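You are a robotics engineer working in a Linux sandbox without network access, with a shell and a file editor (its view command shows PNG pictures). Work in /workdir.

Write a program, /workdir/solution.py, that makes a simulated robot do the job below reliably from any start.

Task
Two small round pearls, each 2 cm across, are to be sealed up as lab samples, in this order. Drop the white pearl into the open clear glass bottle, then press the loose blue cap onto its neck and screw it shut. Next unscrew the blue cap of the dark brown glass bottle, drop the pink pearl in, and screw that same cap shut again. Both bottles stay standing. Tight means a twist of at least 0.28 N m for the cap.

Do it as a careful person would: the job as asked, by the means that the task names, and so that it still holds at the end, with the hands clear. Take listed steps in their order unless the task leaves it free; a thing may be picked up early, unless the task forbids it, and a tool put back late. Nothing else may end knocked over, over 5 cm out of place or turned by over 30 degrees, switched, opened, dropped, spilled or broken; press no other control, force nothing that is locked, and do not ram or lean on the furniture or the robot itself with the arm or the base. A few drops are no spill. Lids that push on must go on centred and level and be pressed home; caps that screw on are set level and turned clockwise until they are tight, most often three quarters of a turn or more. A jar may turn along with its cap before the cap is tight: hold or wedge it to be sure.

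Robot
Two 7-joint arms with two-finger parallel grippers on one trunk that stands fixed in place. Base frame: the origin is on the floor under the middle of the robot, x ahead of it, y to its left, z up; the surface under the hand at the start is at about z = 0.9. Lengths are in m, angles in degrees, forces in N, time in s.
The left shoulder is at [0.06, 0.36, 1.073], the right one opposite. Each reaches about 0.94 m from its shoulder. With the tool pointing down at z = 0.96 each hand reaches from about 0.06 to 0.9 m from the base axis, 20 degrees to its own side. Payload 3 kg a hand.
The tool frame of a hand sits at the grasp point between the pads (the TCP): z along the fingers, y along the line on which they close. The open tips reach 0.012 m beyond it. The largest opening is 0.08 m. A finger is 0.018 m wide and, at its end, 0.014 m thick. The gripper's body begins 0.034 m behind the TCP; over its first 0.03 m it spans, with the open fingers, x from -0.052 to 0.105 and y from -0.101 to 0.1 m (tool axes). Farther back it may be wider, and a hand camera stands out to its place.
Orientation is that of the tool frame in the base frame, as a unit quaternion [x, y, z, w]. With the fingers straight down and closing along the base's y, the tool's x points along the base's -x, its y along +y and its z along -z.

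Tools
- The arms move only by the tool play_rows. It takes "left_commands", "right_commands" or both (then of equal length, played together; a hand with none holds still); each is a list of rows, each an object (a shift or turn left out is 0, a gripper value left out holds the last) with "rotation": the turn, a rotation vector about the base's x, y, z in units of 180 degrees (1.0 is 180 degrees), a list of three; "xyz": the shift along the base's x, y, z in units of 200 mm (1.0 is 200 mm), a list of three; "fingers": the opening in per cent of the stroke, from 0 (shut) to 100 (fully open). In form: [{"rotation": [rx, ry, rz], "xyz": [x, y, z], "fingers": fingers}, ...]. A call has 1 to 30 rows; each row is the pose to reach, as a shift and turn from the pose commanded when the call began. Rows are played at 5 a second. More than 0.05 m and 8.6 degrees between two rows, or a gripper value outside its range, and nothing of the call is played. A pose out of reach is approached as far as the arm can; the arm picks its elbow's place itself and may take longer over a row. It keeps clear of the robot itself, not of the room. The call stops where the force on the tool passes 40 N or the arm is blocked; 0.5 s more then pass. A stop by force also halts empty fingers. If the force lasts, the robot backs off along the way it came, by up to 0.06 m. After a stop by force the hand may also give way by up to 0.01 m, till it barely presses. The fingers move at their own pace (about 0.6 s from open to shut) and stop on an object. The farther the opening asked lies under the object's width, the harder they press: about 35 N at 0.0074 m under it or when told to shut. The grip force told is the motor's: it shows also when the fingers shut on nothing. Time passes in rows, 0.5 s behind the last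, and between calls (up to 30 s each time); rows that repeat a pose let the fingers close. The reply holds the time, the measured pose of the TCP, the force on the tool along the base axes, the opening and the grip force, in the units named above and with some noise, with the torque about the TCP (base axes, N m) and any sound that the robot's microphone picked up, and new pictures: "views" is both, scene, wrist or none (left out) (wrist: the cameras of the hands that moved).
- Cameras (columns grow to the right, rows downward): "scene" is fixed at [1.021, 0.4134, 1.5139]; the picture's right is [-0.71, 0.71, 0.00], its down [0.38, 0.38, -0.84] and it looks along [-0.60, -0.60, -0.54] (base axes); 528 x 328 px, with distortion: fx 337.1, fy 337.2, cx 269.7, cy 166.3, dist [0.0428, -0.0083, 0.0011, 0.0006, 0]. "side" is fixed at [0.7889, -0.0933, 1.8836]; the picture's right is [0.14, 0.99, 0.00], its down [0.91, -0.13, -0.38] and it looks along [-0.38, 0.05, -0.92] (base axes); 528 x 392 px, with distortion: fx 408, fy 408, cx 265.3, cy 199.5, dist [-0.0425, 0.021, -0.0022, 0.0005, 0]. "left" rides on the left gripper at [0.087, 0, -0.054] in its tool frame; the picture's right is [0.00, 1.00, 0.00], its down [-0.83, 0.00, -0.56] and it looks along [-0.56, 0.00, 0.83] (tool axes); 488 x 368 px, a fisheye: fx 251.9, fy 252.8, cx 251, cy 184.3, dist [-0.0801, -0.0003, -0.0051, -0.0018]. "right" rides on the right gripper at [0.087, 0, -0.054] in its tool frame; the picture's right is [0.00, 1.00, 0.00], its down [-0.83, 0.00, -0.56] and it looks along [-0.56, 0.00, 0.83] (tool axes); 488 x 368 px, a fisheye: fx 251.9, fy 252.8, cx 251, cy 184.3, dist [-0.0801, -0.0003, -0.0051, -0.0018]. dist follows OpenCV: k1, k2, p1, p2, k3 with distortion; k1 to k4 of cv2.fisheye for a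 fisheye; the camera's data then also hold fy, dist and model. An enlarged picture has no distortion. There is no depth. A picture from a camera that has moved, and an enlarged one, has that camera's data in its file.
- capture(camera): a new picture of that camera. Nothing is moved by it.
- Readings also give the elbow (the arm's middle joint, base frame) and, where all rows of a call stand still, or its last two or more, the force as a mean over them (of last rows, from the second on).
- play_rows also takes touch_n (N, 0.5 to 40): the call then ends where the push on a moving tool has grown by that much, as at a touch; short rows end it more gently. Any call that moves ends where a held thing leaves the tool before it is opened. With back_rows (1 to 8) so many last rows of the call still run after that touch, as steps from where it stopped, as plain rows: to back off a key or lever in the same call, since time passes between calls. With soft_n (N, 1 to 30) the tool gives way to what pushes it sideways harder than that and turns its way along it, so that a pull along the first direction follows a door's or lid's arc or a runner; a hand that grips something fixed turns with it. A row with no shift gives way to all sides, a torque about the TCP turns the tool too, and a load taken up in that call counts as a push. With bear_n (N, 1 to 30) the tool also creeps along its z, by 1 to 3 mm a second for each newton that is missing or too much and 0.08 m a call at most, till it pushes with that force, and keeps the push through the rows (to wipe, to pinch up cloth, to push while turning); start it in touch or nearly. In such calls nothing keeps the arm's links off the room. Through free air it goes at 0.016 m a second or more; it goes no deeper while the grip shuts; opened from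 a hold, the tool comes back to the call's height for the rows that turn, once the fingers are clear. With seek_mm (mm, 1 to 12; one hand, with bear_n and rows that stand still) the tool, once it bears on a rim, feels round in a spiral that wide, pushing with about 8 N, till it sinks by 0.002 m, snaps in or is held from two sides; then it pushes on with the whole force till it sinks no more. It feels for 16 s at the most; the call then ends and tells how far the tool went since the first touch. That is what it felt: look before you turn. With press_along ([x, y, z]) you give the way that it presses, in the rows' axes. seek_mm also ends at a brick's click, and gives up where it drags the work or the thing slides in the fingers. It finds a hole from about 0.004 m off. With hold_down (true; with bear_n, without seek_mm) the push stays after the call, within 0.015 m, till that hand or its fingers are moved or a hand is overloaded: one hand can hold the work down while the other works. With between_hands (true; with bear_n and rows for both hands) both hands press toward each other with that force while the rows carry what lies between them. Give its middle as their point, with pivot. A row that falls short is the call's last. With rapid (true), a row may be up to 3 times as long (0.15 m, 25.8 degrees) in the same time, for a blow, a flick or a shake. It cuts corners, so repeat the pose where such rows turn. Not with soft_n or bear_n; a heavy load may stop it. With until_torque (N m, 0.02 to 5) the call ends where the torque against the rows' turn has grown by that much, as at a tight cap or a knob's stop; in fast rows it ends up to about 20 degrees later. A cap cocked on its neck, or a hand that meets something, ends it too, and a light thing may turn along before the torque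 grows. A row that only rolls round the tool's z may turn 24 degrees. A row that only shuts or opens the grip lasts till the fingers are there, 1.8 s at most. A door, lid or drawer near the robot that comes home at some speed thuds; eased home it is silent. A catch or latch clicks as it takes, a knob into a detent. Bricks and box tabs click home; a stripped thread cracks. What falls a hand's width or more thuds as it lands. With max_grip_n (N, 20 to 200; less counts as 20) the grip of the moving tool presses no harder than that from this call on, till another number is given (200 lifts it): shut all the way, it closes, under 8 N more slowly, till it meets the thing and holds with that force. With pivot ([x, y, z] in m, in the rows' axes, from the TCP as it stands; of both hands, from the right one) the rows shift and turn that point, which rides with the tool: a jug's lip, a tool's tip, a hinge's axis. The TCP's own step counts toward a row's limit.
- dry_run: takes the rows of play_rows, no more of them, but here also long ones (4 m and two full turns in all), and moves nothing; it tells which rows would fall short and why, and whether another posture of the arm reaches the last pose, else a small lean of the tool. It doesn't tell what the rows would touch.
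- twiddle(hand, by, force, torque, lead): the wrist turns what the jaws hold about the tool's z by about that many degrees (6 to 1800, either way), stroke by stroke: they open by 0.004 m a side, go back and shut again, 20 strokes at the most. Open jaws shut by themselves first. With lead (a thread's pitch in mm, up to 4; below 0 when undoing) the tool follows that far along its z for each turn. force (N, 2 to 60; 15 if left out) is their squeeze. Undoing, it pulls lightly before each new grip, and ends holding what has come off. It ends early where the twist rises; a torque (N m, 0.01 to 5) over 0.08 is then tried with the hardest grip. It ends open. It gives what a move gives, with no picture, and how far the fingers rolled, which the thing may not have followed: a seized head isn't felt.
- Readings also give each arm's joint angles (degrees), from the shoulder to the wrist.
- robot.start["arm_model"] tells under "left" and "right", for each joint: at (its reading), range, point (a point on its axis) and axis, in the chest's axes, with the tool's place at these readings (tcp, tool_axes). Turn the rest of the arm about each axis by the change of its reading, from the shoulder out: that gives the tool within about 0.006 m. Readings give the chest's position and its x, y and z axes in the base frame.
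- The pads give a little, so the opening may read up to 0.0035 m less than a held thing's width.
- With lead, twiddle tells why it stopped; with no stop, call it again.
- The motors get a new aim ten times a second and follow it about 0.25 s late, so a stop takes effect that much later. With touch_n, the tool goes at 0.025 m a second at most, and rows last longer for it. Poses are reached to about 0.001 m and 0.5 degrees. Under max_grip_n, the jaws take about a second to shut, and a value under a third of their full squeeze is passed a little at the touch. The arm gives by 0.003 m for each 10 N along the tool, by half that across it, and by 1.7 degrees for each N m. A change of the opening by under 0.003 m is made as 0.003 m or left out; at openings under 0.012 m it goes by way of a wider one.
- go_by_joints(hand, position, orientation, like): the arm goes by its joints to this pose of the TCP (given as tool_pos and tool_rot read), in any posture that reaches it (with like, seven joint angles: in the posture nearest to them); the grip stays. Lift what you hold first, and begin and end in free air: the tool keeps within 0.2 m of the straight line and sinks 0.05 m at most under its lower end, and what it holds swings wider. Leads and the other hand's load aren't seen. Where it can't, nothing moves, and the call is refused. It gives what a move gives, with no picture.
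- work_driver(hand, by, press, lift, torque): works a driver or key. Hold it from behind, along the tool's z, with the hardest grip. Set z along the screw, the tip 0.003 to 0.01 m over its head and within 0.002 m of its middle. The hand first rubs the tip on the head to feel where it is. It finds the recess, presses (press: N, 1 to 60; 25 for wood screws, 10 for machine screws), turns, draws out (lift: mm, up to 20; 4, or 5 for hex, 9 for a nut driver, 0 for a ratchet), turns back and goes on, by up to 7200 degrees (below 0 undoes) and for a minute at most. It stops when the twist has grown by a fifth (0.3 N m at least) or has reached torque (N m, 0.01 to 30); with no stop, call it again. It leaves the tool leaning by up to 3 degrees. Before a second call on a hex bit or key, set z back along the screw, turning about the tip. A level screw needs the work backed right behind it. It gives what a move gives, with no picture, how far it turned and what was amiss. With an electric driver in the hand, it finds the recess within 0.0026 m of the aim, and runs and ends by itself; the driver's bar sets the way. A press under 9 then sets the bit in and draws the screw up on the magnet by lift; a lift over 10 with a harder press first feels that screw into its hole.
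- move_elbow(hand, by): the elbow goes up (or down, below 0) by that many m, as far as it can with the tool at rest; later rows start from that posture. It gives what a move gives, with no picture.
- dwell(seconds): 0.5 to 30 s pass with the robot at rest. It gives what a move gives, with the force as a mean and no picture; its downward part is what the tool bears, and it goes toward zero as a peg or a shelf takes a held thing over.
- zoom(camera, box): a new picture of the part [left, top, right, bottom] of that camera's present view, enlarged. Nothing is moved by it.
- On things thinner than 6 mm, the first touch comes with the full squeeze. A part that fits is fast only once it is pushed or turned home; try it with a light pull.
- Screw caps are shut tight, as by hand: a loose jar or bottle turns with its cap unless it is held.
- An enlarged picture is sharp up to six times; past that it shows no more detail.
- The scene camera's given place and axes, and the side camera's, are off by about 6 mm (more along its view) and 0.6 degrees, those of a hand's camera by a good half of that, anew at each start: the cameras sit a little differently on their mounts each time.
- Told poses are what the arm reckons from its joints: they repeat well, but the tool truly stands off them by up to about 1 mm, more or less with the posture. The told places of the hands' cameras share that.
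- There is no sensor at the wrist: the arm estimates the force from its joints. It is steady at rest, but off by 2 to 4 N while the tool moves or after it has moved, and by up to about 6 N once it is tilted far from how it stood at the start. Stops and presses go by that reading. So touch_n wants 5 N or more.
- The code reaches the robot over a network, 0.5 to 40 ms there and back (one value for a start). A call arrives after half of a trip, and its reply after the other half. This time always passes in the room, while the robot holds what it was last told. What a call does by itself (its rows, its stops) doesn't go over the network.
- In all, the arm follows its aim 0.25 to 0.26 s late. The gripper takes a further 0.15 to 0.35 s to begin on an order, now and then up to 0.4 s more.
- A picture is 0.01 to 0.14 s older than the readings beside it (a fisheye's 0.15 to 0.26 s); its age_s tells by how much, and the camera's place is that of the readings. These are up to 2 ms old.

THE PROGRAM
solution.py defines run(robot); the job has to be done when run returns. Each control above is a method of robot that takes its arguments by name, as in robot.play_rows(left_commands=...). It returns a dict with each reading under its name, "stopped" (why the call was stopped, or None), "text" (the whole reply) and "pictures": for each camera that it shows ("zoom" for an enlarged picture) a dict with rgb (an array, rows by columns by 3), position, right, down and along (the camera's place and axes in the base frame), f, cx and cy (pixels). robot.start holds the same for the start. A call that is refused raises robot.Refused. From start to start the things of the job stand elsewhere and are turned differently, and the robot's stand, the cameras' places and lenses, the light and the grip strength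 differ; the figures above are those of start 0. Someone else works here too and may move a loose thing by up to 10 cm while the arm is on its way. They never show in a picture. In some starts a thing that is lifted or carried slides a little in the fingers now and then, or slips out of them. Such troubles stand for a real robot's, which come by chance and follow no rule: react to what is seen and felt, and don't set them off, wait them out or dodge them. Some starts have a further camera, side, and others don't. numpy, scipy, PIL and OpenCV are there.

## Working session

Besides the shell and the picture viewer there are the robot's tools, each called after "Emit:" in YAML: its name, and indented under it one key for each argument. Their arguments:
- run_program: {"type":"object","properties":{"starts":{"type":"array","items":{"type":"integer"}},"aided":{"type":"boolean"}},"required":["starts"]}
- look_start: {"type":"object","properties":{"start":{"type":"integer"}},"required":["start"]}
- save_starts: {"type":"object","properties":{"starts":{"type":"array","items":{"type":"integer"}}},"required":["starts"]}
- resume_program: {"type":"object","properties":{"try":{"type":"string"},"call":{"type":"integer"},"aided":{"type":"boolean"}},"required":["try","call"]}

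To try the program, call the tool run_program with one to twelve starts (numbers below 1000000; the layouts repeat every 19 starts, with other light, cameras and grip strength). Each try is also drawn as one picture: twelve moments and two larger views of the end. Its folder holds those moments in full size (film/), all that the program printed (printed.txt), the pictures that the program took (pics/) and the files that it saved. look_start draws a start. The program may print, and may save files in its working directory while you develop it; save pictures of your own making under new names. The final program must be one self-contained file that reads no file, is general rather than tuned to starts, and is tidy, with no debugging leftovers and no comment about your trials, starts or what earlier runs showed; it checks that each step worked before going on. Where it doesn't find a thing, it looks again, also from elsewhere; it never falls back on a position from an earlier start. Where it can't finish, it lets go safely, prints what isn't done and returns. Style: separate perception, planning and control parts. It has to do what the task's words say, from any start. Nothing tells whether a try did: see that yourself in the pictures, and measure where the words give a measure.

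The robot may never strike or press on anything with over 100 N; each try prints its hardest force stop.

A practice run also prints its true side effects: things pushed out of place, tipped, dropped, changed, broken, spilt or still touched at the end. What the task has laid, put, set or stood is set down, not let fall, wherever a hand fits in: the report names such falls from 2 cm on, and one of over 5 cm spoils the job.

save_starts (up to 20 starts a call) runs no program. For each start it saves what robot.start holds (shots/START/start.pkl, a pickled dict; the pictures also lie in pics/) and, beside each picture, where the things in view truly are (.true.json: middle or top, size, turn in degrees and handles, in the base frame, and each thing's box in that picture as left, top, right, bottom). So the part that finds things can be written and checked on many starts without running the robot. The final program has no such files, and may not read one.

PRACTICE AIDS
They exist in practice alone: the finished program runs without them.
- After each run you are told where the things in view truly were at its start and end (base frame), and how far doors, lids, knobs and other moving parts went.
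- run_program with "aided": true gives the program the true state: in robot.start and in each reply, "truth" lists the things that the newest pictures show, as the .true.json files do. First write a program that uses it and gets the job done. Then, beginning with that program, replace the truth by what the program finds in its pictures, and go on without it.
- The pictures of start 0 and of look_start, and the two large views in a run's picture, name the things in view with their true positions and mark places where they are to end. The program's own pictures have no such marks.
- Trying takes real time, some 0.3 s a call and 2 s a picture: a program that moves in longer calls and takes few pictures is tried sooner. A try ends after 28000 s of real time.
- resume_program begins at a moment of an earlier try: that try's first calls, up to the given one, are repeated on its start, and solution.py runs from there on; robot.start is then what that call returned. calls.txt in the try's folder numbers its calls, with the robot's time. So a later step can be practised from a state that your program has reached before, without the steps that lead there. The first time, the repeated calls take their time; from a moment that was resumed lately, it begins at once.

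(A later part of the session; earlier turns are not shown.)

```bash
cd /workdir && cat src/e_job.py
```

```text
# ------------------------------------------------------------------------------------------------- the job

ATTEMPTS = 6
TIGHT_TWIST = 0.45  # as the arms read it; less their error, that is still above the 0.28 N m asked for
AMPLE_TWIST = 0.6
FINE_TURN = 1.5
CARRY_LIFT = 0.005
NEAR_HOME = 0.038  # a bottle that was carried off ends at most this far from where it stood
SLIDES = ((0, 0, 0), (0, 0, 0.009), (0.008, 0, 0), (-0.008, 0, 0))  # of a cap between the fingers, in the tool frame


class Job:
    def __init__(self, robot):
        readings = dict(robot.start)
        self.hands = [Hand(robot, side, readings) for side in SIDES]
        self.arms = [hand.arm for hand in self.hands]
        self.clear = Thing("clear bottle", OPEN_BOTTLE, 2 * BOTTLE_RADIUS, dark_glass=False)
        self.brown = Thing("brown bottle", CAPPED_BOTTLE, 2 * BOTTLE_RADIUS, dark_glass=True)
        self.cap = Thing("cap", LOOSE_CAP, 2 * CAP_RADIUS)  # whichever cap is off its bottle
        self.white = Thing("white pearl", WHITE_PEARL, 2 * PEARL_RADIUS)
        self.pink = Thing("pink pearl", PINK_PEARL, 2 * PEARL_RADIUS)
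        uncharted = np.zeros(WORK_AREA.xy.shape[:2])
        self.table = Table([self.clear, self.brown, self.cap, self.white, self.pink], uncharted, uncharted)
        self.holder = None  # the hand that holds a bottle
        self.last_way = None  # of the step under way
        self.homes = {}  # where the bottles that were carried off stood before

    def steps(self):
        return [("find the things and check the hand cameras", self.prepare),
                ("drop the white pearl into the clear bottle", lambda: self.drop(self.white, self.clear)),
                ("screw the loose cap onto the clear bottle", lambda: self.close(self.clear)),
                ("unscrew the brown bottle's cap", lambda: self.uncap(self.brown)),
                ("drop the pink pearl into the brown bottle", lambda: self.drop(self.pink, self.brown)),
                ("screw the brown bottle shut again", lambda: self.close(self.brown)),
                ("put back the bottles that had to be moved", self.put_back)]

    def run(self):
        self.let_go()
        steps = self.steps()
        for k, (what, step) in enumerate(steps):
            if not self.attempt(what, step):
                print("Not done: " + "; ".join(what for what, _ in steps[k:]) + ".")
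                return
        print("Both pearls are sealed in their bottles.")

    def attempt(self, what, step):
        for _ in range(ATTEMPTS):
            try:
                step()
                return True
            except Mishap as mishap:
                print(f"Trying to {what}: {mishap}.")
                if self.last_way:
                    self.table.failed_ways.append(self.last_way)
            finally:
                self.last_way = None
                self.let_go()
        return False

    def let_go(self):
        """Put down what is carried, release what is held and park both arms."""
        for hand in sorted(self.hands, key=lambda h: h is self.holder):
            for _ in range(3):
                try:
                    self.withdraw(hand)
                    break
                except Mishap as mishap:
                    print(f"While letting go: {mishap}.")

    def withdraw(self, hand):
        if hand.load is not None:
            hand.back_out()
            self.put_down(hand)
        if hand is self.holder:
            hand.open(FULLY_OPEN)
            self.holder = None
        elif hand.way_out:
            hand.open(min(max(hand.width + 0.012, 0.04), FULLY_OPEN))
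        hand.back_out()
        hand.open(FULLY_OPEN)
        self.travel(hand, hand.arm.rest)

    # Keeping track of the things

    def survey(self, *needed):
        """Look over the table from the parked hands. Needed things that don't show from there are searched for."""
        views = {hand.wide_view(): hand for hand in self.hands}
        missing = [thing for thing in self.table.things if thing.on_table and not self.spot(thing, views)]
        for thing in needed:
            if thing in missing:
                self.locate(thing)
        self.table.chart(views)

    def locate(self, thing):
        if not self.search(thing):
            raise Mishap(f"the {thing.name} is nowhere to be seen")

    def search(self, thing):
        """Look for a thing from where the hands are, and then from other places. Tells whether it was found."""
        free = [hand for hand in self.hands if hand is not self.holder]
        if self.spot(thing, {hand.wide_view(): hand for hand in free}):
            return True
        for lookout, hand in product(LOOKOUTS, free):
            if hand.load is None and (way := self.best_way(hand, [lookout_way(hand.arm, *lookout)])):
                self.travel(hand, way.postures[0])
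                found = self.spot(thing, {hand.wide_view(): hand})
                self.travel(hand, hand.arm.rest)
                if found:
                    return True
        return False

    def spot(self, thing, views):
        """Check the likely places of a thing in enlarged views, and note where it is. Tells whether it was found."""
        looks = sorted((OPEN_BOTTLE, CAPPED_BOTTLE), key=lambda look: look is not thing.look)
        for look in looks if thing.is_bottle else [thing.look]:
            likely = likely_places(list(views), look)
            if thing.place is not None and look is thing.look:
                last = at_height(thing.place, look.height)
                likely.insert(0, (last, sorted((view for view in views if view.shows(last)),
                                               key=lambda view: view.pixel_size(last))))
            for place, clearest in likely:
                if self.table.is_taken(place, but=thing):
                    continue
                for view in clearest:
                    if thing.is_bottle and is_dark_glass(view, place) != thing.dark_glass:
                        continue
                    if seen := self.sight(views[view], look, place):
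                        thing.note(seen)
                        return True
        return False

    def sight(self, hand, look, place):
        """A sighting of a thing near this place, in an enlarged view of this hand; None if it isn't there."""
        expected = at_height(place, look.height)
        return measure(hand.close_view(expected, look.size + 0.025), look, expected, 0.02)

    def confirm(self, hand, thing):
        """Whether a hand sees the thing about where it was; its exact place is noted."""
        if seen := self.sight(hand, thing.look, thing.place):
            thing.note(seen)
        return seen is not None

    def has_moved(self, thing):
        """Whether a free hand, from afar, sees the thing at another place than the one noted."""
        noted = replace(thing)
        if self.search(thing) and not thing.lies_like(noted):
            return True
        thing.place = noted.place
        return False

    def check_grasp(self, hand):
        """Measure how the carried cap sits between the fingers. Tells whether it could be seen well enough."""
        expected = hand.pos + hand.rot @ hand.grasp.centre
        view = hand.close_view(expected, LOOSE_CAP.size + 0.012)
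        rot = hand.rot @ turn((0, 1, 0), -hand.grasp.tilt)
        fits = [fit_outline(view, LOOSE_CAP, expected + hand.rot @ slide, rot, hand.rot[:, 1]) for slide in SLIDES]
        if seen := max(filter(None, fits), key=lambda fit: fit.share, default=None):
            hand.grasp = Grasp((seen.centre - hand.pos) @ hand.rot, -seen.rot[:, 2] @ hand.rot)
        return seen is not None

    # Getting there

    def partner(self, hand):
        return self.hands[1 - self.hands.index(hand)]

    def hand_of(self, way):
        return self.hands[self.arms.index(way.arm)]

    def room(self, hand, but=None):
        other = self.partner(hand)
        return self.table.room(other.arm, other.joints, but)

    def best_way(self, hand, ways, thing=None):
        return next(iter(cheapest(ways, self.room(hand, but=thing))), None)

    def fetching_hand(self, thing, bottle=None):
        """The hand that best gets at a thing; if possible one that can also bring it over this bottle."""
        def effort(hand):
            pick = self.best_way(hand, pick_ways(hand.arm, thing), thing)
            drop = bottle and self.best_way(hand, drop_ways(hand.arm, bottle.place), bottle)
            return pick is None, drop is None, sum(way.cost for way in (pick, drop) if way)
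        return min(self.hands, key=effort)

    def travel(self, hand, posture):
        if hand.is_at(posture):
            return
        postures = route(hand.arm, self.room(hand), hand.joints, posture, FULLY_OPEN)
        if postures is None:
            raise Mishap(f"no free path was found for the {hand.side} arm")
        hand.travel(postures)

    def approach(self, hand, thing, plan, way=None):
        """Take a hand to the second stop of a planned way, looking at the thing from both stops.

        If the thing doesn't lie as it did, it is sought and the way planned anew. Gives the way, moved onto the thing.
        """
        for _ in range(3):
            way, planned = way or plan(), replace(thing)
            if way is None:
                raise Mishap(f"the {hand.side} hand has no free way to the {thing.name}")
            self.last_way = way
            if hand.load is None:
                hand.open(way.opening)
            self.travel(hand, way.postures[0])
            found = self.confirm(hand, thing)
            if found and thing.lies_like(planned):
                hand.advance(way.shifted(thing.place - planned.place).stops[1], way.rot)
                view_is_blocked = hand.load is self.cap
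                found = view_is_blocked or self.confirm(hand, thing)
                if found and thing.lies_like(planned):
                    return way.shifted(thing.place - planned.place)
            hand.back_out()
            if not found:
                self.table.failed_ways.append(way)
                self.locate(thing)
            way = None
        raise Mishap(f"the {thing.name} is not where it was seen")

    def reach_top(self, hand, bottle):
        return self.approach(hand, bottle, lambda: self.best_way(
            hand, twist_ways(hand.arm, bottle.place, self.holder.rot), bottle))

    # Handling the things

    def calibrate(self, hand):
        """Find how the hand's camera sits on its mount, by looking at the nearer bottle's top from several poses."""
        bottle = min((self.clear, self.brown), key=lambda b: apart(b.place, hand.arm.shoulder))
        way = self.approach(hand, bottle, lambda: self.best_way(hand, calibration_ways(hand.arm, bottle.place)))
        sightings = []
        for stop, swings in ((1, -1), (2, 0), (2, 2), (1, 0)):
            hand.step(way.stops[stop] - hand.pos, swings * way.swing * UP)
            sightings.append(self.sight(hand, bottle.look, bottle.place))
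            if sightings[-1] is None:
                raise Mishap(f"the {bottle.name} is not where it was seen")
        mount = calibrate(sightings)
        if mount is None:
            raise Mishap(f"the {hand.side} camera's views of the {bottle.name} disagree")
        hand.mount = mount
        hand.way_out.clear()
        self.withdraw(hand)

    def pick(self, hand, thing):
        way = self.approach(hand, thing, lambda: self.best_way(hand, pick_ways(hand.arm, thing), thing))
        hand.advance(way.stops[-1], way.rot, guarded=True, within=0.001)
        hand.grip(thing.width, GENTLE_GRIP)
        hand.load, hand.grasp, thing.place = thing, Grasp(CAP_IN_HAND, thing.axis @ hand.rot), None
        hand.back_out()

    def put_down(self, hand):
        """Set the hand's load on a free spot."""
        thing = hand.load
        if thing is self.cap and thing.is_upright:
            self.check_grasp(hand)
        spots = spots_for(self.table, hand.arm, thing, hand.pos)
        if thing is self.cap and self.holder is None:
            bottle = self.clear if self.clear.look is OPEN_BOTTLE else self.brown
            spots = chain(handy_spots(spots, self.table, self.arms, bottle, thing), spots)
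        for spot in spots:
            if way := self.best_way(hand, put_ways(hand.arm, thing, spot, hand.grasp)):
                break
        else:
            raise Mishap(f"no free spot was found for the {thing.name}")
        self.travel(hand, way.postures[0])
        hand.advance(way.stops[1], way.rot)
        if thing is self.cap:
            thing.axis = hand.rot @ hand.grasp.axis
        self.release(hand, way)
        thing.place = spot
        hand.back_out()

    def release(self, hand, way):
        """Lower the load until it touches the table, and let go. If it clings to a pad, it is wiped off there."""
        thing = hand.load
        for wipe in (0, 0.01, -0.01):
            hand.advance(way.stops[-1] + 0.024 * UP, way.rot, guarded=True)
            hand.step(-0.028 * UP, pace=(0.0015, 4), touch_n=7, may_stop=True)
            hand.open(way.opening)
            if wipe:
                hand.step(wipe * hand.rot[:, 1], pace=(0.002, 4), bear_n=10, may_stop=True)
            hand.move(hand.way_out.pop(), way.rot, pace=(0.02, 8))
            hand.open(0.7 * thing.width)
            if hand.width < 0.85 * thing.width:
                return
            hand.load = thing
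        raise Mishap(f"the {thing.name} clings to the {hand.side} hand")

    def shift(self, hand, cap):
        """Take the loose cap up and put it down where it is handy, turned toward upright if it has fallen over."""
        self.pick(hand, cap)
        self.withdraw(hand)
        self.survey(cap)

    def stand_up(self, cap):
        for _ in range(4):
            if cap.is_upright:
                return
            self.shift(self.fetching_hand(cap), cap)
        raise Mishap("the cap does not come to lie with its top up")

    def make_room(self, bottle):
        """Move the loose cap if that is enough to let a bottle be held and worked, or else the bottle itself."""
        cap = self.cap
        for hand in self.hands:
            if cap.on_table and self.best_way(hand, pick_ways(hand.arm, cap), cap):
                spots = handy_spots(spots_for(self.table, hand.arm, cap, cap.place), self.table, self.arms, bottle, cap)
                if next(spots, None) is not None:
                    return self.shift(hand, cap)
        if way := plan_carry(self.table, self.arms, bottle, cap):
            return self.carry(bottle, way)
        if not cap.on_table:
            raise Mishap(f"there is no room to hold the {bottle.name}")
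        return self.shift(self.fetching_hand(cap), cap)

    def carry(self, bottle, way):
        """Move a bottle a short way, barely off the table."""
        hand = self.hand_of(way)
        way = self.approach(hand, bottle, lambda: None, way)
        top, spot = way.stops[-2:]
        self.homes.setdefault(bottle, bottle.place)
        hand.advance(top, way.rot, guarded=True, within=0.001)
        hand.grip(2 * (CAP_RADIUS if bottle.look is CAPPED_BOTTLE else MOUTH_RADII[1]), GENTLE_GRIP)
        try:
            hand.move(top + CARRY_LIFT * UP, way.rot, pace=(0.002, 4))
            hand.move(spot + CARRY_LIFT * UP, way.rot, pace=(0.005, 4), touch_n=12)
        finally:
            bottle.place = hand.pos[:2]
            hand.way_out = [at_height(hand.pos, OVER_BOTTLES)]
            hand.move(at_height(hand.pos, top[2] - 0.001), pace=(0.001, 4), touch_n=7, may_stop=True)
        self.withdraw(hand)
        self.survey(bottle)

    def hold(self, bottle):
        """Take a bottle round its body with one hand. Gives the other hand, which can then work its cap."""
        for _ in range(3):
            if way := best_hold(self.table, self.arms, bottle):
                break
            self.make_room(bottle)
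        else:
            raise Mishap(f"there is no room to hold the {bottle.name}")
        hand = self.hand_of(way)
        worker = self.partner(hand)
        way = self.approach(hand, bottle, lambda: plan_hold(self.table, hand.arm, worker.arm, bottle), way)
        self.holder = hand
        hand.advance(way.stops[2], way.rot, guarded=True)
        if self.has_moved(bottle):
            raise Mishap(f"the {bottle.name} is not where it was seen")
        hand.advance(way.stops[3], way.rot, guarded=True, within=0.001)
        hand.grip(bottle.width, FULL_GRIP)
        return worker

    def seat(self, hand, way, bottle):
        """Press the carried cap onto the held bottle's neck, and let go of it there."""
        if not self.check_grasp(hand) or abs(hand.grasp.tilt) > 10 or hand.grasp.centre[2] > 0.015:
            raise Mishap("the cap sits askew between the fingers")
        rot = way.rot @ turn((0, 1, 0), hand.grasp.tilt)
        on_rim = at_height(bottle.place, BOTTLE_TOP + CAP_HEIGHT / 2) - rot @ hand.grasp.centre
        hand.advance(on_rim + 0.006 * UP, rot, within=0.0006)
        for options in ({}, {"seek_mm": 5}):
            hand.press(12, **options)
            if hand.pos[2] < on_rim[2] - 0.009:
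                hand.open(way.opening)
                self.cap.on_table, bottle.look = False, CAPPED_BOTTLE
                hand.settle(way.stops[-1], way.rot)
                return
        raise Mishap("the cap does not go down over the neck")

    def regrip(self, hand, way, side, force):
        """Take a new grip on the cap, with the hand turned to one side. Gives the twist that is read without load."""
        hand.open(way.opening)
        rot = turn(UP, side * HALF_STROKE) @ way.rot
        hand.move(way.stops[-1], rot)
        hand.settle(way.stops[-1], rot)
        idle = self.twist(hand)
        hand.grip(2 * CAP_RADIUS, force)
        if abs(self.holder.width - 2 * BOTTLE_RADIUS) > 0.005:
            raise Mishap("the bottle has shifted in the holding hand")
        return idle

    def twist(self, hand):
        """The clockwise twist on the cap, as the mean of what the two hands feel."""
        return (hand.torque - self.holder.torque) / 2

    def tighten(self, hand, way):
        """Run the cap down in strokes until it resists, then draw it up in small steps. Tells whether it got tight."""
        force = FIRM_GRIP
        for stroke in range(12):
            self.regrip(hand, way, 1, GENTLE_GRIP if stroke < 4 else FIRM_GRIP)
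            if not hand.screw(-2 * HALF_STROKE, pace=(0.01, 4), until_torque=0.35, may_stop=True):
                continue
            idle = self.regrip(hand, way, 1, force)
            for _ in range(int(2 * HALF_STROKE / FINE_TURN)):
                hand.screw(-FINE_TURN)
                if self.twist(hand) - idle > AMPLE_TWIST:
                    break
            if self.twist(hand) - idle > TIGHT_TWIST:
                return True
            force = FULL_GRIP
        return False

    def take_off(self, hand, way, bottle):
        """Unscrew the held bottle's cap, unless it sits loose already, and put it on the table."""
        self.regrip(hand, way, 0, GENTLE_GRIP)
        for grips in ([], [FULL_GRIP] * 2 + [GENTLE_GRIP] * 6, [GENTLE_GRIP] * 3, [FULL_GRIP] * 2 + [GENTLE_GRIP] * 6):
            for force in grips:
                self.regrip(hand, way, -1, force)
                hand.screw(2 * HALF_STROKE, pace=(0.01, 6))
            still_on = hand.step(0.022 * UP, pace=(0.002, 8), touch_n=9, may_stop=True)
            if not still_on:
                break
            hand.move(way.stops[-1])
        else:
            raise Mishap("the cap does not come off")
        hand.load, hand.grasp = self.cap, Grasp(CAP_IN_HAND, UP @ hand.rot)
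        self.cap.on_table, self.cap.place, self.cap.axis, bottle.look = True, None, UP, OPEN_BOTTLE
        hand.back_out()
        if not self.confirm(hand, bottle):
            raise Mishap(f"the {bottle.name} does not look open")
        self.put_down(hand)

    def peek(self, hand, bottle):
        """Whether a pearl is seen through the bottle's mouth."""
        way = self.best_way(hand, peek_ways(hand.arm, bottle.place, hand.camera))
        if way is None:
            return False
        self.travel(hand, way.postures[0])
        view = hand.close_view(bottle.centre, bottle.look.size)
        return measure(view, BOTTLED_PEARL, at_height(bottle.place, BOTTLED_PEARL.height), 0.02) is not None

    # The steps

    def prepare(self):
        self.survey(*self.table.things)
        for hand in self.hands:
            if not hand.mount.any():
                self.calibrate(hand)

    def drop(self, pearl, bottle):
        self.survey(bottle)
        if pearl.place is None and not self.search(pearl):
            nearer = min(self.hands, key=lambda h: apart(bottle.place, h.arm.shoulder))
            if not self.peek(nearer, bottle):
                raise Mishap(f"the {pearl.name} is nowhere to be seen")
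        else:
            hand = self.fetching_hand(pearl, bottle)
            self.pick(hand, pearl)
            way = self.approach(hand, bottle, lambda: self.best_way(hand, drop_ways(hand.arm, bottle.place), bottle))
            hand.advance(way.stops[-1], way.rot, guarded=True)
            hand.open(way.opening)
            hand.back_out()
            if not self.peek(hand, bottle) and self.search(pearl):
                raise Mishap(f"the {pearl.name} fell beside the {bottle.name}")
        pearl.on_table = False

    def close(self, bottle):
        self.survey(bottle)
        self.cap.on_table = bottle.look is OPEN_BOTTLE
        if self.cap.on_table:
            if self.cap.place is None:
                self.locate(self.cap)
            self.stand_up(self.cap)
        hand = self.hold(bottle)
        if self.cap.on_table:
            self.pick(hand, self.cap)
            if not self.cap.is_upright:
                raise Mishap("the cap does not lie with its top up")
        way = self.reach_top(hand, bottle)
        if self.cap.on_table:
            self.seat(hand, way, bottle)
        else:
            hand.advance(way.stops[-1], way.rot, guarded=True)
        tight = self.tighten(hand, way)
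        hand.open(way.opening)
        hand.back_out()
        seen = self.sight(hand, CAPPED_BOTTLE, bottle.place)
        if seen is None:
            raise Mishap(f"the {bottle.name} does not look shut")
        if not tight or seen.rise > 0.003:
            hand.advance(way.stops[-1], way.rot, guarded=True)
            self.take_off(hand, way, bottle)
            raise Mishap("the cap did not run home on its thread")

    def uncap(self, bottle):
        self.survey(bottle)
        if bottle.look is CAPPED_BOTTLE:
            self.cap.on_table = False
            hand = self.hold(bottle)
            way = self.reach_top(hand, bottle)
            hand.advance(way.stops[-1], way.rot, guarded=True)
            self.take_off(hand, way, bottle)
        self.cap.on_table = True

    def put_back(self):
        for bottle, home in reversed(self.homes.items()):
            self.survey(bottle)
            if apart(bottle.place, home) > NEAR_HOME and (way := plan_return(self.table, self.arms, bottle, home)):
                self.carry(bottle, way)
            if apart(bottle.place, home) > NEAR_HOME:
                raise Mishap(f"the {bottle.name} is not where it stood")


def run(robot):
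    Job(robot).run()
```

```bash
cd /workdir && sed -n 270,300p src/c_planning.py; cat dev/tail.py dev/ed.py dev/fake.py; ls runs dev
```

```text
        """Whether a bottle other than this thing is known to stand at a place."""
        return any(thing.is_bottle and apart(thing.place, place) < BOTTLE_RADIUS for thing in self.lying_about(but))

    def columns(self, but=None):
        return [column for thing in self.lying_about(but) for column in thing.columns()]

    def chart(self, views):
        """Map the clutter: all that covers the table top and isn't one of the things, or hidden behind them."""
        bare, top = map_table(views)
        hidden = [hidden_by(view, self.columns()) for view in views]
        bare |= np.all(hidden, 0) | np.any(hidden, 0) & (self.from_clutter > 0)
        self.from_clutter, self.from_edge = distance_from(top & ~bare), distance_from(~top)

    def room(self, other, other_posture, but=None):
        return Room(self.from_clutter, self.columns(but), other, other_posture, self.failed_ways)

    def from_things(self, but=None):
        return np.min([np.linalg.norm(WORK_AREA.xy - thing.place, axis=-1) - thing.width / 2
                       for thing in self.lying_about(but)], 0)

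    def free_spots(self, thing, near):
        """Places with bare table round them for this thing, the roomiest and nearest to `near` first."""
        room = np.min([self.from_clutter, self.from_edge, self.from_things(but=thing) - 0.03], 0)
        xy, room = WORK_AREA.xy[::15, ::15].reshape(-1, 2), room[::15, ::15].ravel()
        cost = np.linalg.norm(xy - near[:2], axis=1) - 3 * np.minimum(room, 0.1)
        return [xy[k] for k in np.argsort(cost) if room[k] > thing.width / 2 + 0.025]

    def in_free_line(self, thing, spots):
        """Those of the spots to which a thing can go straight over bare table."""
        room = np.min([self.from_clutter, self.from_edge, self.from_things(but=thing)], 0) - thing.width / 2
        return [spot for spot in spots if (WORK_AREA.read(room, spaced(thing.place, spot, 0.01)[3:]) > 0.012).all()]


# development logging
import pickle as _pk, time as _tm, traceback as _tb
_LOG = open("log.txt", "w")
_ST = {"n": 0, "truth": [], "t": 0, "looks": [], "seen": []}
_NAMES = {id(WHITE_PEARL): "white", id(PINK_PEARL): "pink", id(LOOSE_CAP): "cap", id(CAPPED_BOTTLE): "capped", id(OPEN_BOTTLE): "mouth", id(BOTTLED_PEARL): "inside"}
def _log(*a):
    print("[%d %.0fs]" % (_ST["n"], _ST["t"]), *a, file=_LOG, flush=True)
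def _true(place, names):
    c = [t for t in _ST["truth"] if "centre" in t and t["name"] in names]
    return min(c, key=lambda t: apart(t["centre"], place), default=None)
def _near(pos):
    return [(t["name"][:3], t["centre"], t["yaw"], t["tilt"]) for t in (_true(pos, [n]) for n in ("cap", "lab bottle")) if t and apart(t["centre"], pos) < 0.1]
class _Spy:
    def __init__(s, robot):
        s._r = robot; s.start = robot.start; s.Refused = robot.Refused
        for c in SIDES:
            if c not in s.start["pictures"]: s.start["pictures"][c] = robot.capture(camera=c)["pictures"][c]
    def __getattr__(s, name):
        def call(**kw):
            try:
                r = getattr(s._r, name)(**kw)
            except s.Refused as e:
                _log("REFUSED", name, e); raise
            _ST["n"] += 1; _ST["t"] = r.get("time_s", _ST["t"])
            if "truth" in r: _ST["truth"] = r["truth"]
            for t in r.get("truth", []):
                if "centre" in t and t["name"] in ("cap", "lab bottle", "coin pearl"): _ST["seen"].append((_ST["n"], t["name"], t["centre"], t["tilt"], t["yaw"]))
            if name in ("play_rows", "go_by_joints"):
                h = kw.get("hand") or ("left" if "left_commands" in kw else "right")
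                R = Rotation.from_quat(r[h + "_tool_rot"]).as_matrix()
                opt = {k: v for k, v in kw.items() if k not in ("hand", "position", "orientation", "like", "left_commands", "right_commands")}
                held = [t for t in r.get("truth", []) if "centre" in t and t["name"] in ("cap", "coin pearl") and np.linalg.norm(np.subtract(t["centre"], r[h + "_tool_pos"])) < 0.03 and r[h + "_grasp_force"] > 5]
                _log(name[:2], h[0], r[h + "_tool_pos"], "yaw %.1f" % np.degrees(np.arctan2(-R[0, 1], R[1, 1])), "F", r[h + "_wrist_force"], "Tz", r["left_ft_torque"][2], r["right_ft_torque"][2], "w", r[h + "_width"], "g", r[h + "_grasp_force"],
                     *["in %s t%d y%d" % ((1000 * np.subtract(t["centre"], r[h + "_tool_pos"]) @ R).round().astype(int), t["tilt"], t["yaw"]) for t in held],
                     ("q %s" % np.round(r[h + "_joint angles"]).astype(int).tolist()) if "like" in kw else "", ("OFF %s" % np.round(kw["like"]).astype(int).tolist()) if "like" in kw and np.abs(np.subtract(kw["like"], r[h + "_joint angles"])).max() > 15 else "",
                     opt or "", r.get("heard") or "", ("STOP " + r["stopped"][:150]) if r["stopped"] else "", {k: v for k, v in r.items() if "short" in k or "seek" in k or "sank" in k} or "")
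            return r
        return call
def _wrap(cls, name, show=None):
    f = getattr(cls, name)
    def g(self, *a, **k):
        _log(">>", name, *[x.name if isinstance(x, Thing) else x.side for x in a if isinstance(x, (Thing, Hand))])
        r = f(self, *a, **k)
        if show: _log("<<", name, show(self, r, *a))
        return r
    setattr(cls, name, g)
for _n in ("survey", "search", "pick", "put_down", "drop", "hold", "close", "seat", "uncap", "let_go", "carry", "peek", "take_off", "stand_up", "has_moved"):
    _wrap(Job, _n)
_wrap(Job, "calibrate", lambda s, r, h: "%s %s" % ((h.mount[:3] * 1000).round(1), np.degrees(h.mount[3:]).round(2)))
_wrap(Job, "tighten", lambda s, r, *a: "%s %s" % (r, _near(a[0].pos)))
_wrap(Job, "regrip", lambda s, r, *a: "idle %.2f %s" % (r, _near(a[0].pos)))
def _after_approach(s, r, hand, thing, *a):
    if hand.load in (s.white, s.pink):
        v = hand.close_view(hand.pos, 0.03)
        _ST["looks"].append(dict(call=_ST["n"], picture=v.picture, origin=v.origin, axes=v.axes, look="held_" + _NAMES[id(hand.load.look)], expected=hand.pos, rot=hand.rot, found=None, truth=_true(hand.pos, ["coin pearl"])))
    return "cost %.1f az %.0f tilt %.0f" % (r.cost, np.degrees(np.arctan2(-r.rot[0, 1], r.rot[1, 1])), np.degrees(np.arcsin(np.clip(r.rot[2, 0], -1, 1))))
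_wrap(Job, "approach", _after_approach)
_measure = measure
def measure(view, look, expected, within):
    c = _measure(view, look, expected, within)
    n = _NAMES.get(id(look), "?")
    t = _true(expected, {"white": ["coin pearl"], "pink": ["coin pearl"], "inside": ["coin pearl"], "mouth": ["lab bottle"]}.get(n, ["cap"]))
    if t and apart(t["centre"], expected) > 0.12: t = None
    _ST["looks"].append(dict(call=_ST["n"], picture=view.picture, origin=view.origin, axes=view.axes, look=n, expected=expected, within=within, found=c and c.centre, truth=t))
    _log("see", n, "exp", np.round(expected[:2], 4), "range %.2f" % np.linalg.norm(view.origin - expected), "NONE" if c is None else "%s dz %.1f sh %.2f" % (c.place.round(4), 1000 * c.rise, c.share), "axis %s" % look.axis(c, UP).round(2) if c and n == "cap" else "",
         "" if t is None else "true %s tilt %s" % (t["centre"], t["tilt"]), "" if t is None or c is None else "ERR %s" % (1000 * (c.place - t["centre"][:2])).round(1))
    return c
_grasp = Job.check_grasp
def _check_grasp(self, hand):
    close = hand.close_view
    views = []
    hand.close_view = lambda *a: views.append(close(*a)) or views[-1]
    r = _grasp(self, hand)
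    del hand.close_view
    t = _true(hand.pos, ["cap"]); v = views[0]
    _ST["looks"].append(dict(call=_ST["n"], picture=v.picture, origin=v.origin, axes=v.axes, look="inhand", expected=hand.pos, rot=hand.rot, found=r or None, truth=t))
    _log("inhand", r, (1000 * hand.grasp.centre).round(1), "tilt %.1f" % hand.grasp.tilt, "" if t is None else "true %s tilt %s" % ((1000 * (t["centre"] - hand.pos) @ hand.rot).round(1), t["tilt"]))
    return r
Job.check_grasp = _check_grasp
_print = print
def _main(robot):
    Job(robot).run()
def run(robot):
    def both(*a, **k):
        _print(*a, **k)
        if "file" not in k: _log("PRINT", *a)
    globals()["print"] = both
    t0 = _tm.time()
    try:
        _main(_Spy(robot))
    except Exception:
        both(_tb.format_exc())
    for l in _ST["looks"]:
        l["picture"] = {k: v for k, v in l["picture"].items()}
        l["picture"]["rgb"] = cv2.imencode(".png", l["picture"]["rgb"])[1]
    _pk.dump(_ST, open("looks.pkl", "wb"))
    _print("calls", _ST["n"], "robot time", _ST["t"], "real %.0f" % (_tm.time() - t0))
def edit(p,*pairs):
    p='/workdir/'+p
    s=open(p).read()
    for a,b in pairs:
        if isinstance(a,tuple):
            i=s.index(a[0]);j=s.index(a[1],i) if a[1] else len(s);s=s[:i]+b+s[j:]
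        else:
            assert s.count(a)>=1,a
            s=s.replace(a,b)
    open(p,'w').write(s)
import types,os,pickle,time,numpy as np,sys
from scipy.spatial.transform import Rotation
from lib import load
from layouts import layout
S=load()
class Robot:
    class Refused(Exception): pass
    def __init__(s,i):
        s.start=pickle.load(open(f'/workdir/shots/{i}/start.pkl','rb'))
        s.A={h:S.Arm(s.start,h) for h in S.SIDES}; s.q={h:s.A[h].at.copy() for h in S.SIDES}; s.w={h:0.08 for h in S.SIDES}; s.calls=0
    def reply(s):
        s.calls+=1
        r={'stopped':None}
        for h in S.SIDES:
            p,R=s.A[h].tool(s.q[h])
            r.update({h+'_tool_pos':p[0],h+'_tool_rot':Rotation.from_matrix(R[0]).as_quat(),h+'_joint angles':s.q[h],h+'_width':s.w[h],h+'_ft_torque':[0,0,0]})
        return r
    def dwell(s,seconds): return s.reply()
    def go_by_joints(s,hand,position,orientation,like): s.q[hand]=np.array(like); return s.reply()
    def play_rows(s,left_commands=None,right_commands=None,**kw):
        h='left' if left_commands else 'right'; A=s.A[h]
        p,R=A.tool(s.q[h]);p,R=p[0],R[0]
        for row in left_commands or right_commands:
            if row.get('fingers'): s.w[h]=row['fingers']*0.0008
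            P=p+0.2*np.array(row.get('xyz',[0,0,0]));RR=Rotation.from_rotvec(np.pi*np.array(row.get('rotation',[0,0,0]))).as_matrix()@R
            for it in range(6):
                Q=s.q[h]+np.vstack([np.zeros(7),np.eye(7)*0.01]);a,b=A.tool(Q)
                J=np.c_[(a[1:]-a[0]),Rotation.from_matrix(b[1:]@b[0].T).as_rotvec()].T/0.01
                e=np.r_[P-a[0],Rotation.from_matrix(RR@b[0].T).as_rotvec()]
                if np.abs(e).max()<1e-5: break
                s.q[h]=np.clip(s.q[h]+np.clip(np.linalg.pinv(J)@e,-15,15),A.low,A.high)
        return s.reply()
class Job(S.Job):
    def __init__(s,robot,L):
        super().__init__(robot); s.L=L; s.r=robot; s.notes=[]
        true={s.clear:L['clear'],s.brown:L['brown'],s.white:L['white'],s.pink:L['pink'],s.cap:L['cap']}
        for h in s.hands:
            def grip(width,force,h=h): robot.w[h.side]=width; h._steady=False; h.pause()
            h.grip=grip
            h.press=lambda f,h=h,**k:h.step((0,0,-0.021))
            h.close_view=lambda *a:None
        L0=layout(L['i'])
        for t,n in zip(s.table.things,('clear','brown','cap','white','pink')): t.place=L0[n]
        s.table.chart([S.View(robot.start['pictures'][c],np.zeros(6)) for c in S.SIDES])
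        for t,p in true.items(): t.place=p
    def survey(s,*wanted): pass
    def sight(s,hand,look,place): return types.SimpleNamespace(look=look,place=np.array(place[:2]),rise=0)
    def confirm(s,hand,thing): return True
    def has_moved(s,thing): return False
    def peek(s,hand,b):
        w=s.best_way(hand,S.peek_ways(hand.arm,b.place,hand.camera));s.travel(hand,w.postures[0]) if w else s.notes.append("NOPEEK");return True
    def check_grasp(s,hand): return True
    def tighten(s,hand,way):
        for k in range(3): s.regrip(hand,way,1,20); hand.screw(-70)
        return True
    def put_down(s,hand):
        t=hand.load;super().put_down(hand);a=t.axis
        if t is s.cap:
            s.notes.append('put %s lean %.0f'%(t.place.round(2),np.degrees(np.arccos(np.clip(a[2],-1,1)))))
            t.axis=S.UP if a[2]>0.6 else S.unit(a*(1,1,0))
    def calibrate(s,hand):
        b=min((s.clear,s.brown),key=lambda b:S.apart(b.place,hand.arm.shoulder))
        s.approach(hand,b,lambda:s.best_way(hand,S.calibration_ways(hand.arm,b.place),None)); s.withdraw(hand)
    def carry(s,b,w):
        p=b.place;t=time.time();super().carry(b,w);s.notes.append('CARRY %s %s->%s (%.0fs)'%(b.name[:5],p.round(2),b.place.round(2),time.time()-t))
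    def approach(s,hand,thing,plan,way=None):
        t=time.time();w=super().approach(hand,thing,plan,way)
        z=w.rot[:,2];az=np.degrees(np.arctan2(-w.rot[0,1],w.rot[1,1]));tilt=np.degrees(np.arccos(np.clip(-z[2],-1,1)))
        g=s.room(hand,thing);hg=g.hand_gaps(w.stops[-2:],w.rot,w.opening).min(0);ag=g.arm_gaps(hand.arm,w.postures).min(0)
        if tilt>10 or w.cost>6: s.notes.append('%s:%s az%d t%d c%.1f'%(hand.side[0],thing.name[:5],az,tilt,w.cost)+(' h%.0f a%.0f/%.0f'%(1000*min(hg[1],hg[5]),*(1000*ag[:2])) if tilt>80 else ''))
        return w
def shaken(i,rng):
    L=dict(layout(i),i=i)
    W={'clear':.035,'brown':.035,'white':.01,'pink':.01,'cap':.024}
    n=rng.choice(list(W),p=[.3,.3,.1,.15,.15])
    while True:
        a=rng.uniform(0,6.3);p=L[n]+rng.uniform(.04,.1)*np.array([np.cos(a),np.sin(a)])
        if 0.5+W[n]<p[0]<0.88 and all(np.linalg.norm(p-L[m])>W[n]+W[m]+0.02 for m in W if m!=n): break
    L[n]=p;return L,'%s->%s'%(n,p.round(2))
if __name__=='__main__':
    S.ATTEMPTS=1
    for i in map(int,sys.argv[1:]):
        L,note=(dict(layout(i),i=i),'') if i<19 else shaken(i%19,np.random.default_rng(i))
        r=Robot(i%76);L['i']=i%76%19 if i<76 else i%19;j=Job(r,L);t=time.time();print('==',i,i%19,note,end=' ');j.cap.axis={'0':S.UP,'1':-S.UP,'2':S.turn(S.UP,i*77.)[0]}[os.environ.get('FLIP','0')];j.run();print('  ',' | '.join(j.notes),'t %.0f'%(time.time()-t),flush=True)
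dev:
cyc.py
e1.py
e2.py
e3.py
ed.py
explib.py
fake.py
hook.py
joint.py
kin.py
layouts.py
lg.sh
lib.py
p1.py
p2.py
p3.py
reg.py
show.py
slips.py
sweet.py
t1.py
t10.py
t11.py
t12.py
t2.py
t3.py
t4.py
t5.py
t6.py
t7.py
t8.py
t9.py
tail.py
x_hook.py
x_hook2.py
x_ref.py
x_roll.py
x_stick.py

runs:
002_start4
003_start9
004_start10
005_start10
006_start10
007_start10
008_start10
009_start10
013_start3
014_start3
015_start1
015_start3
016_start3
017_start0
017_start1
018_start1
019_start23
019_start26
019_start28
019_start37
020_start23
020_start26
020_start28
020_start37
021_start23
022_start23
023_start23
024_start23
025_start23
026_start40
026_start41
026_start42
026_start43
026_start44
026_start46
026_start48
026_start49
027_start37
027_start39
027_start43
027_start50
027_start51
027_start52
027_start53
027_start54
027_start55
028_start52
029_start0
029_start10
029_start11
029_start14
029_start16
029_start17
029_start2
029_start3
029_start4
029_start6
029_start7
029_start8
```

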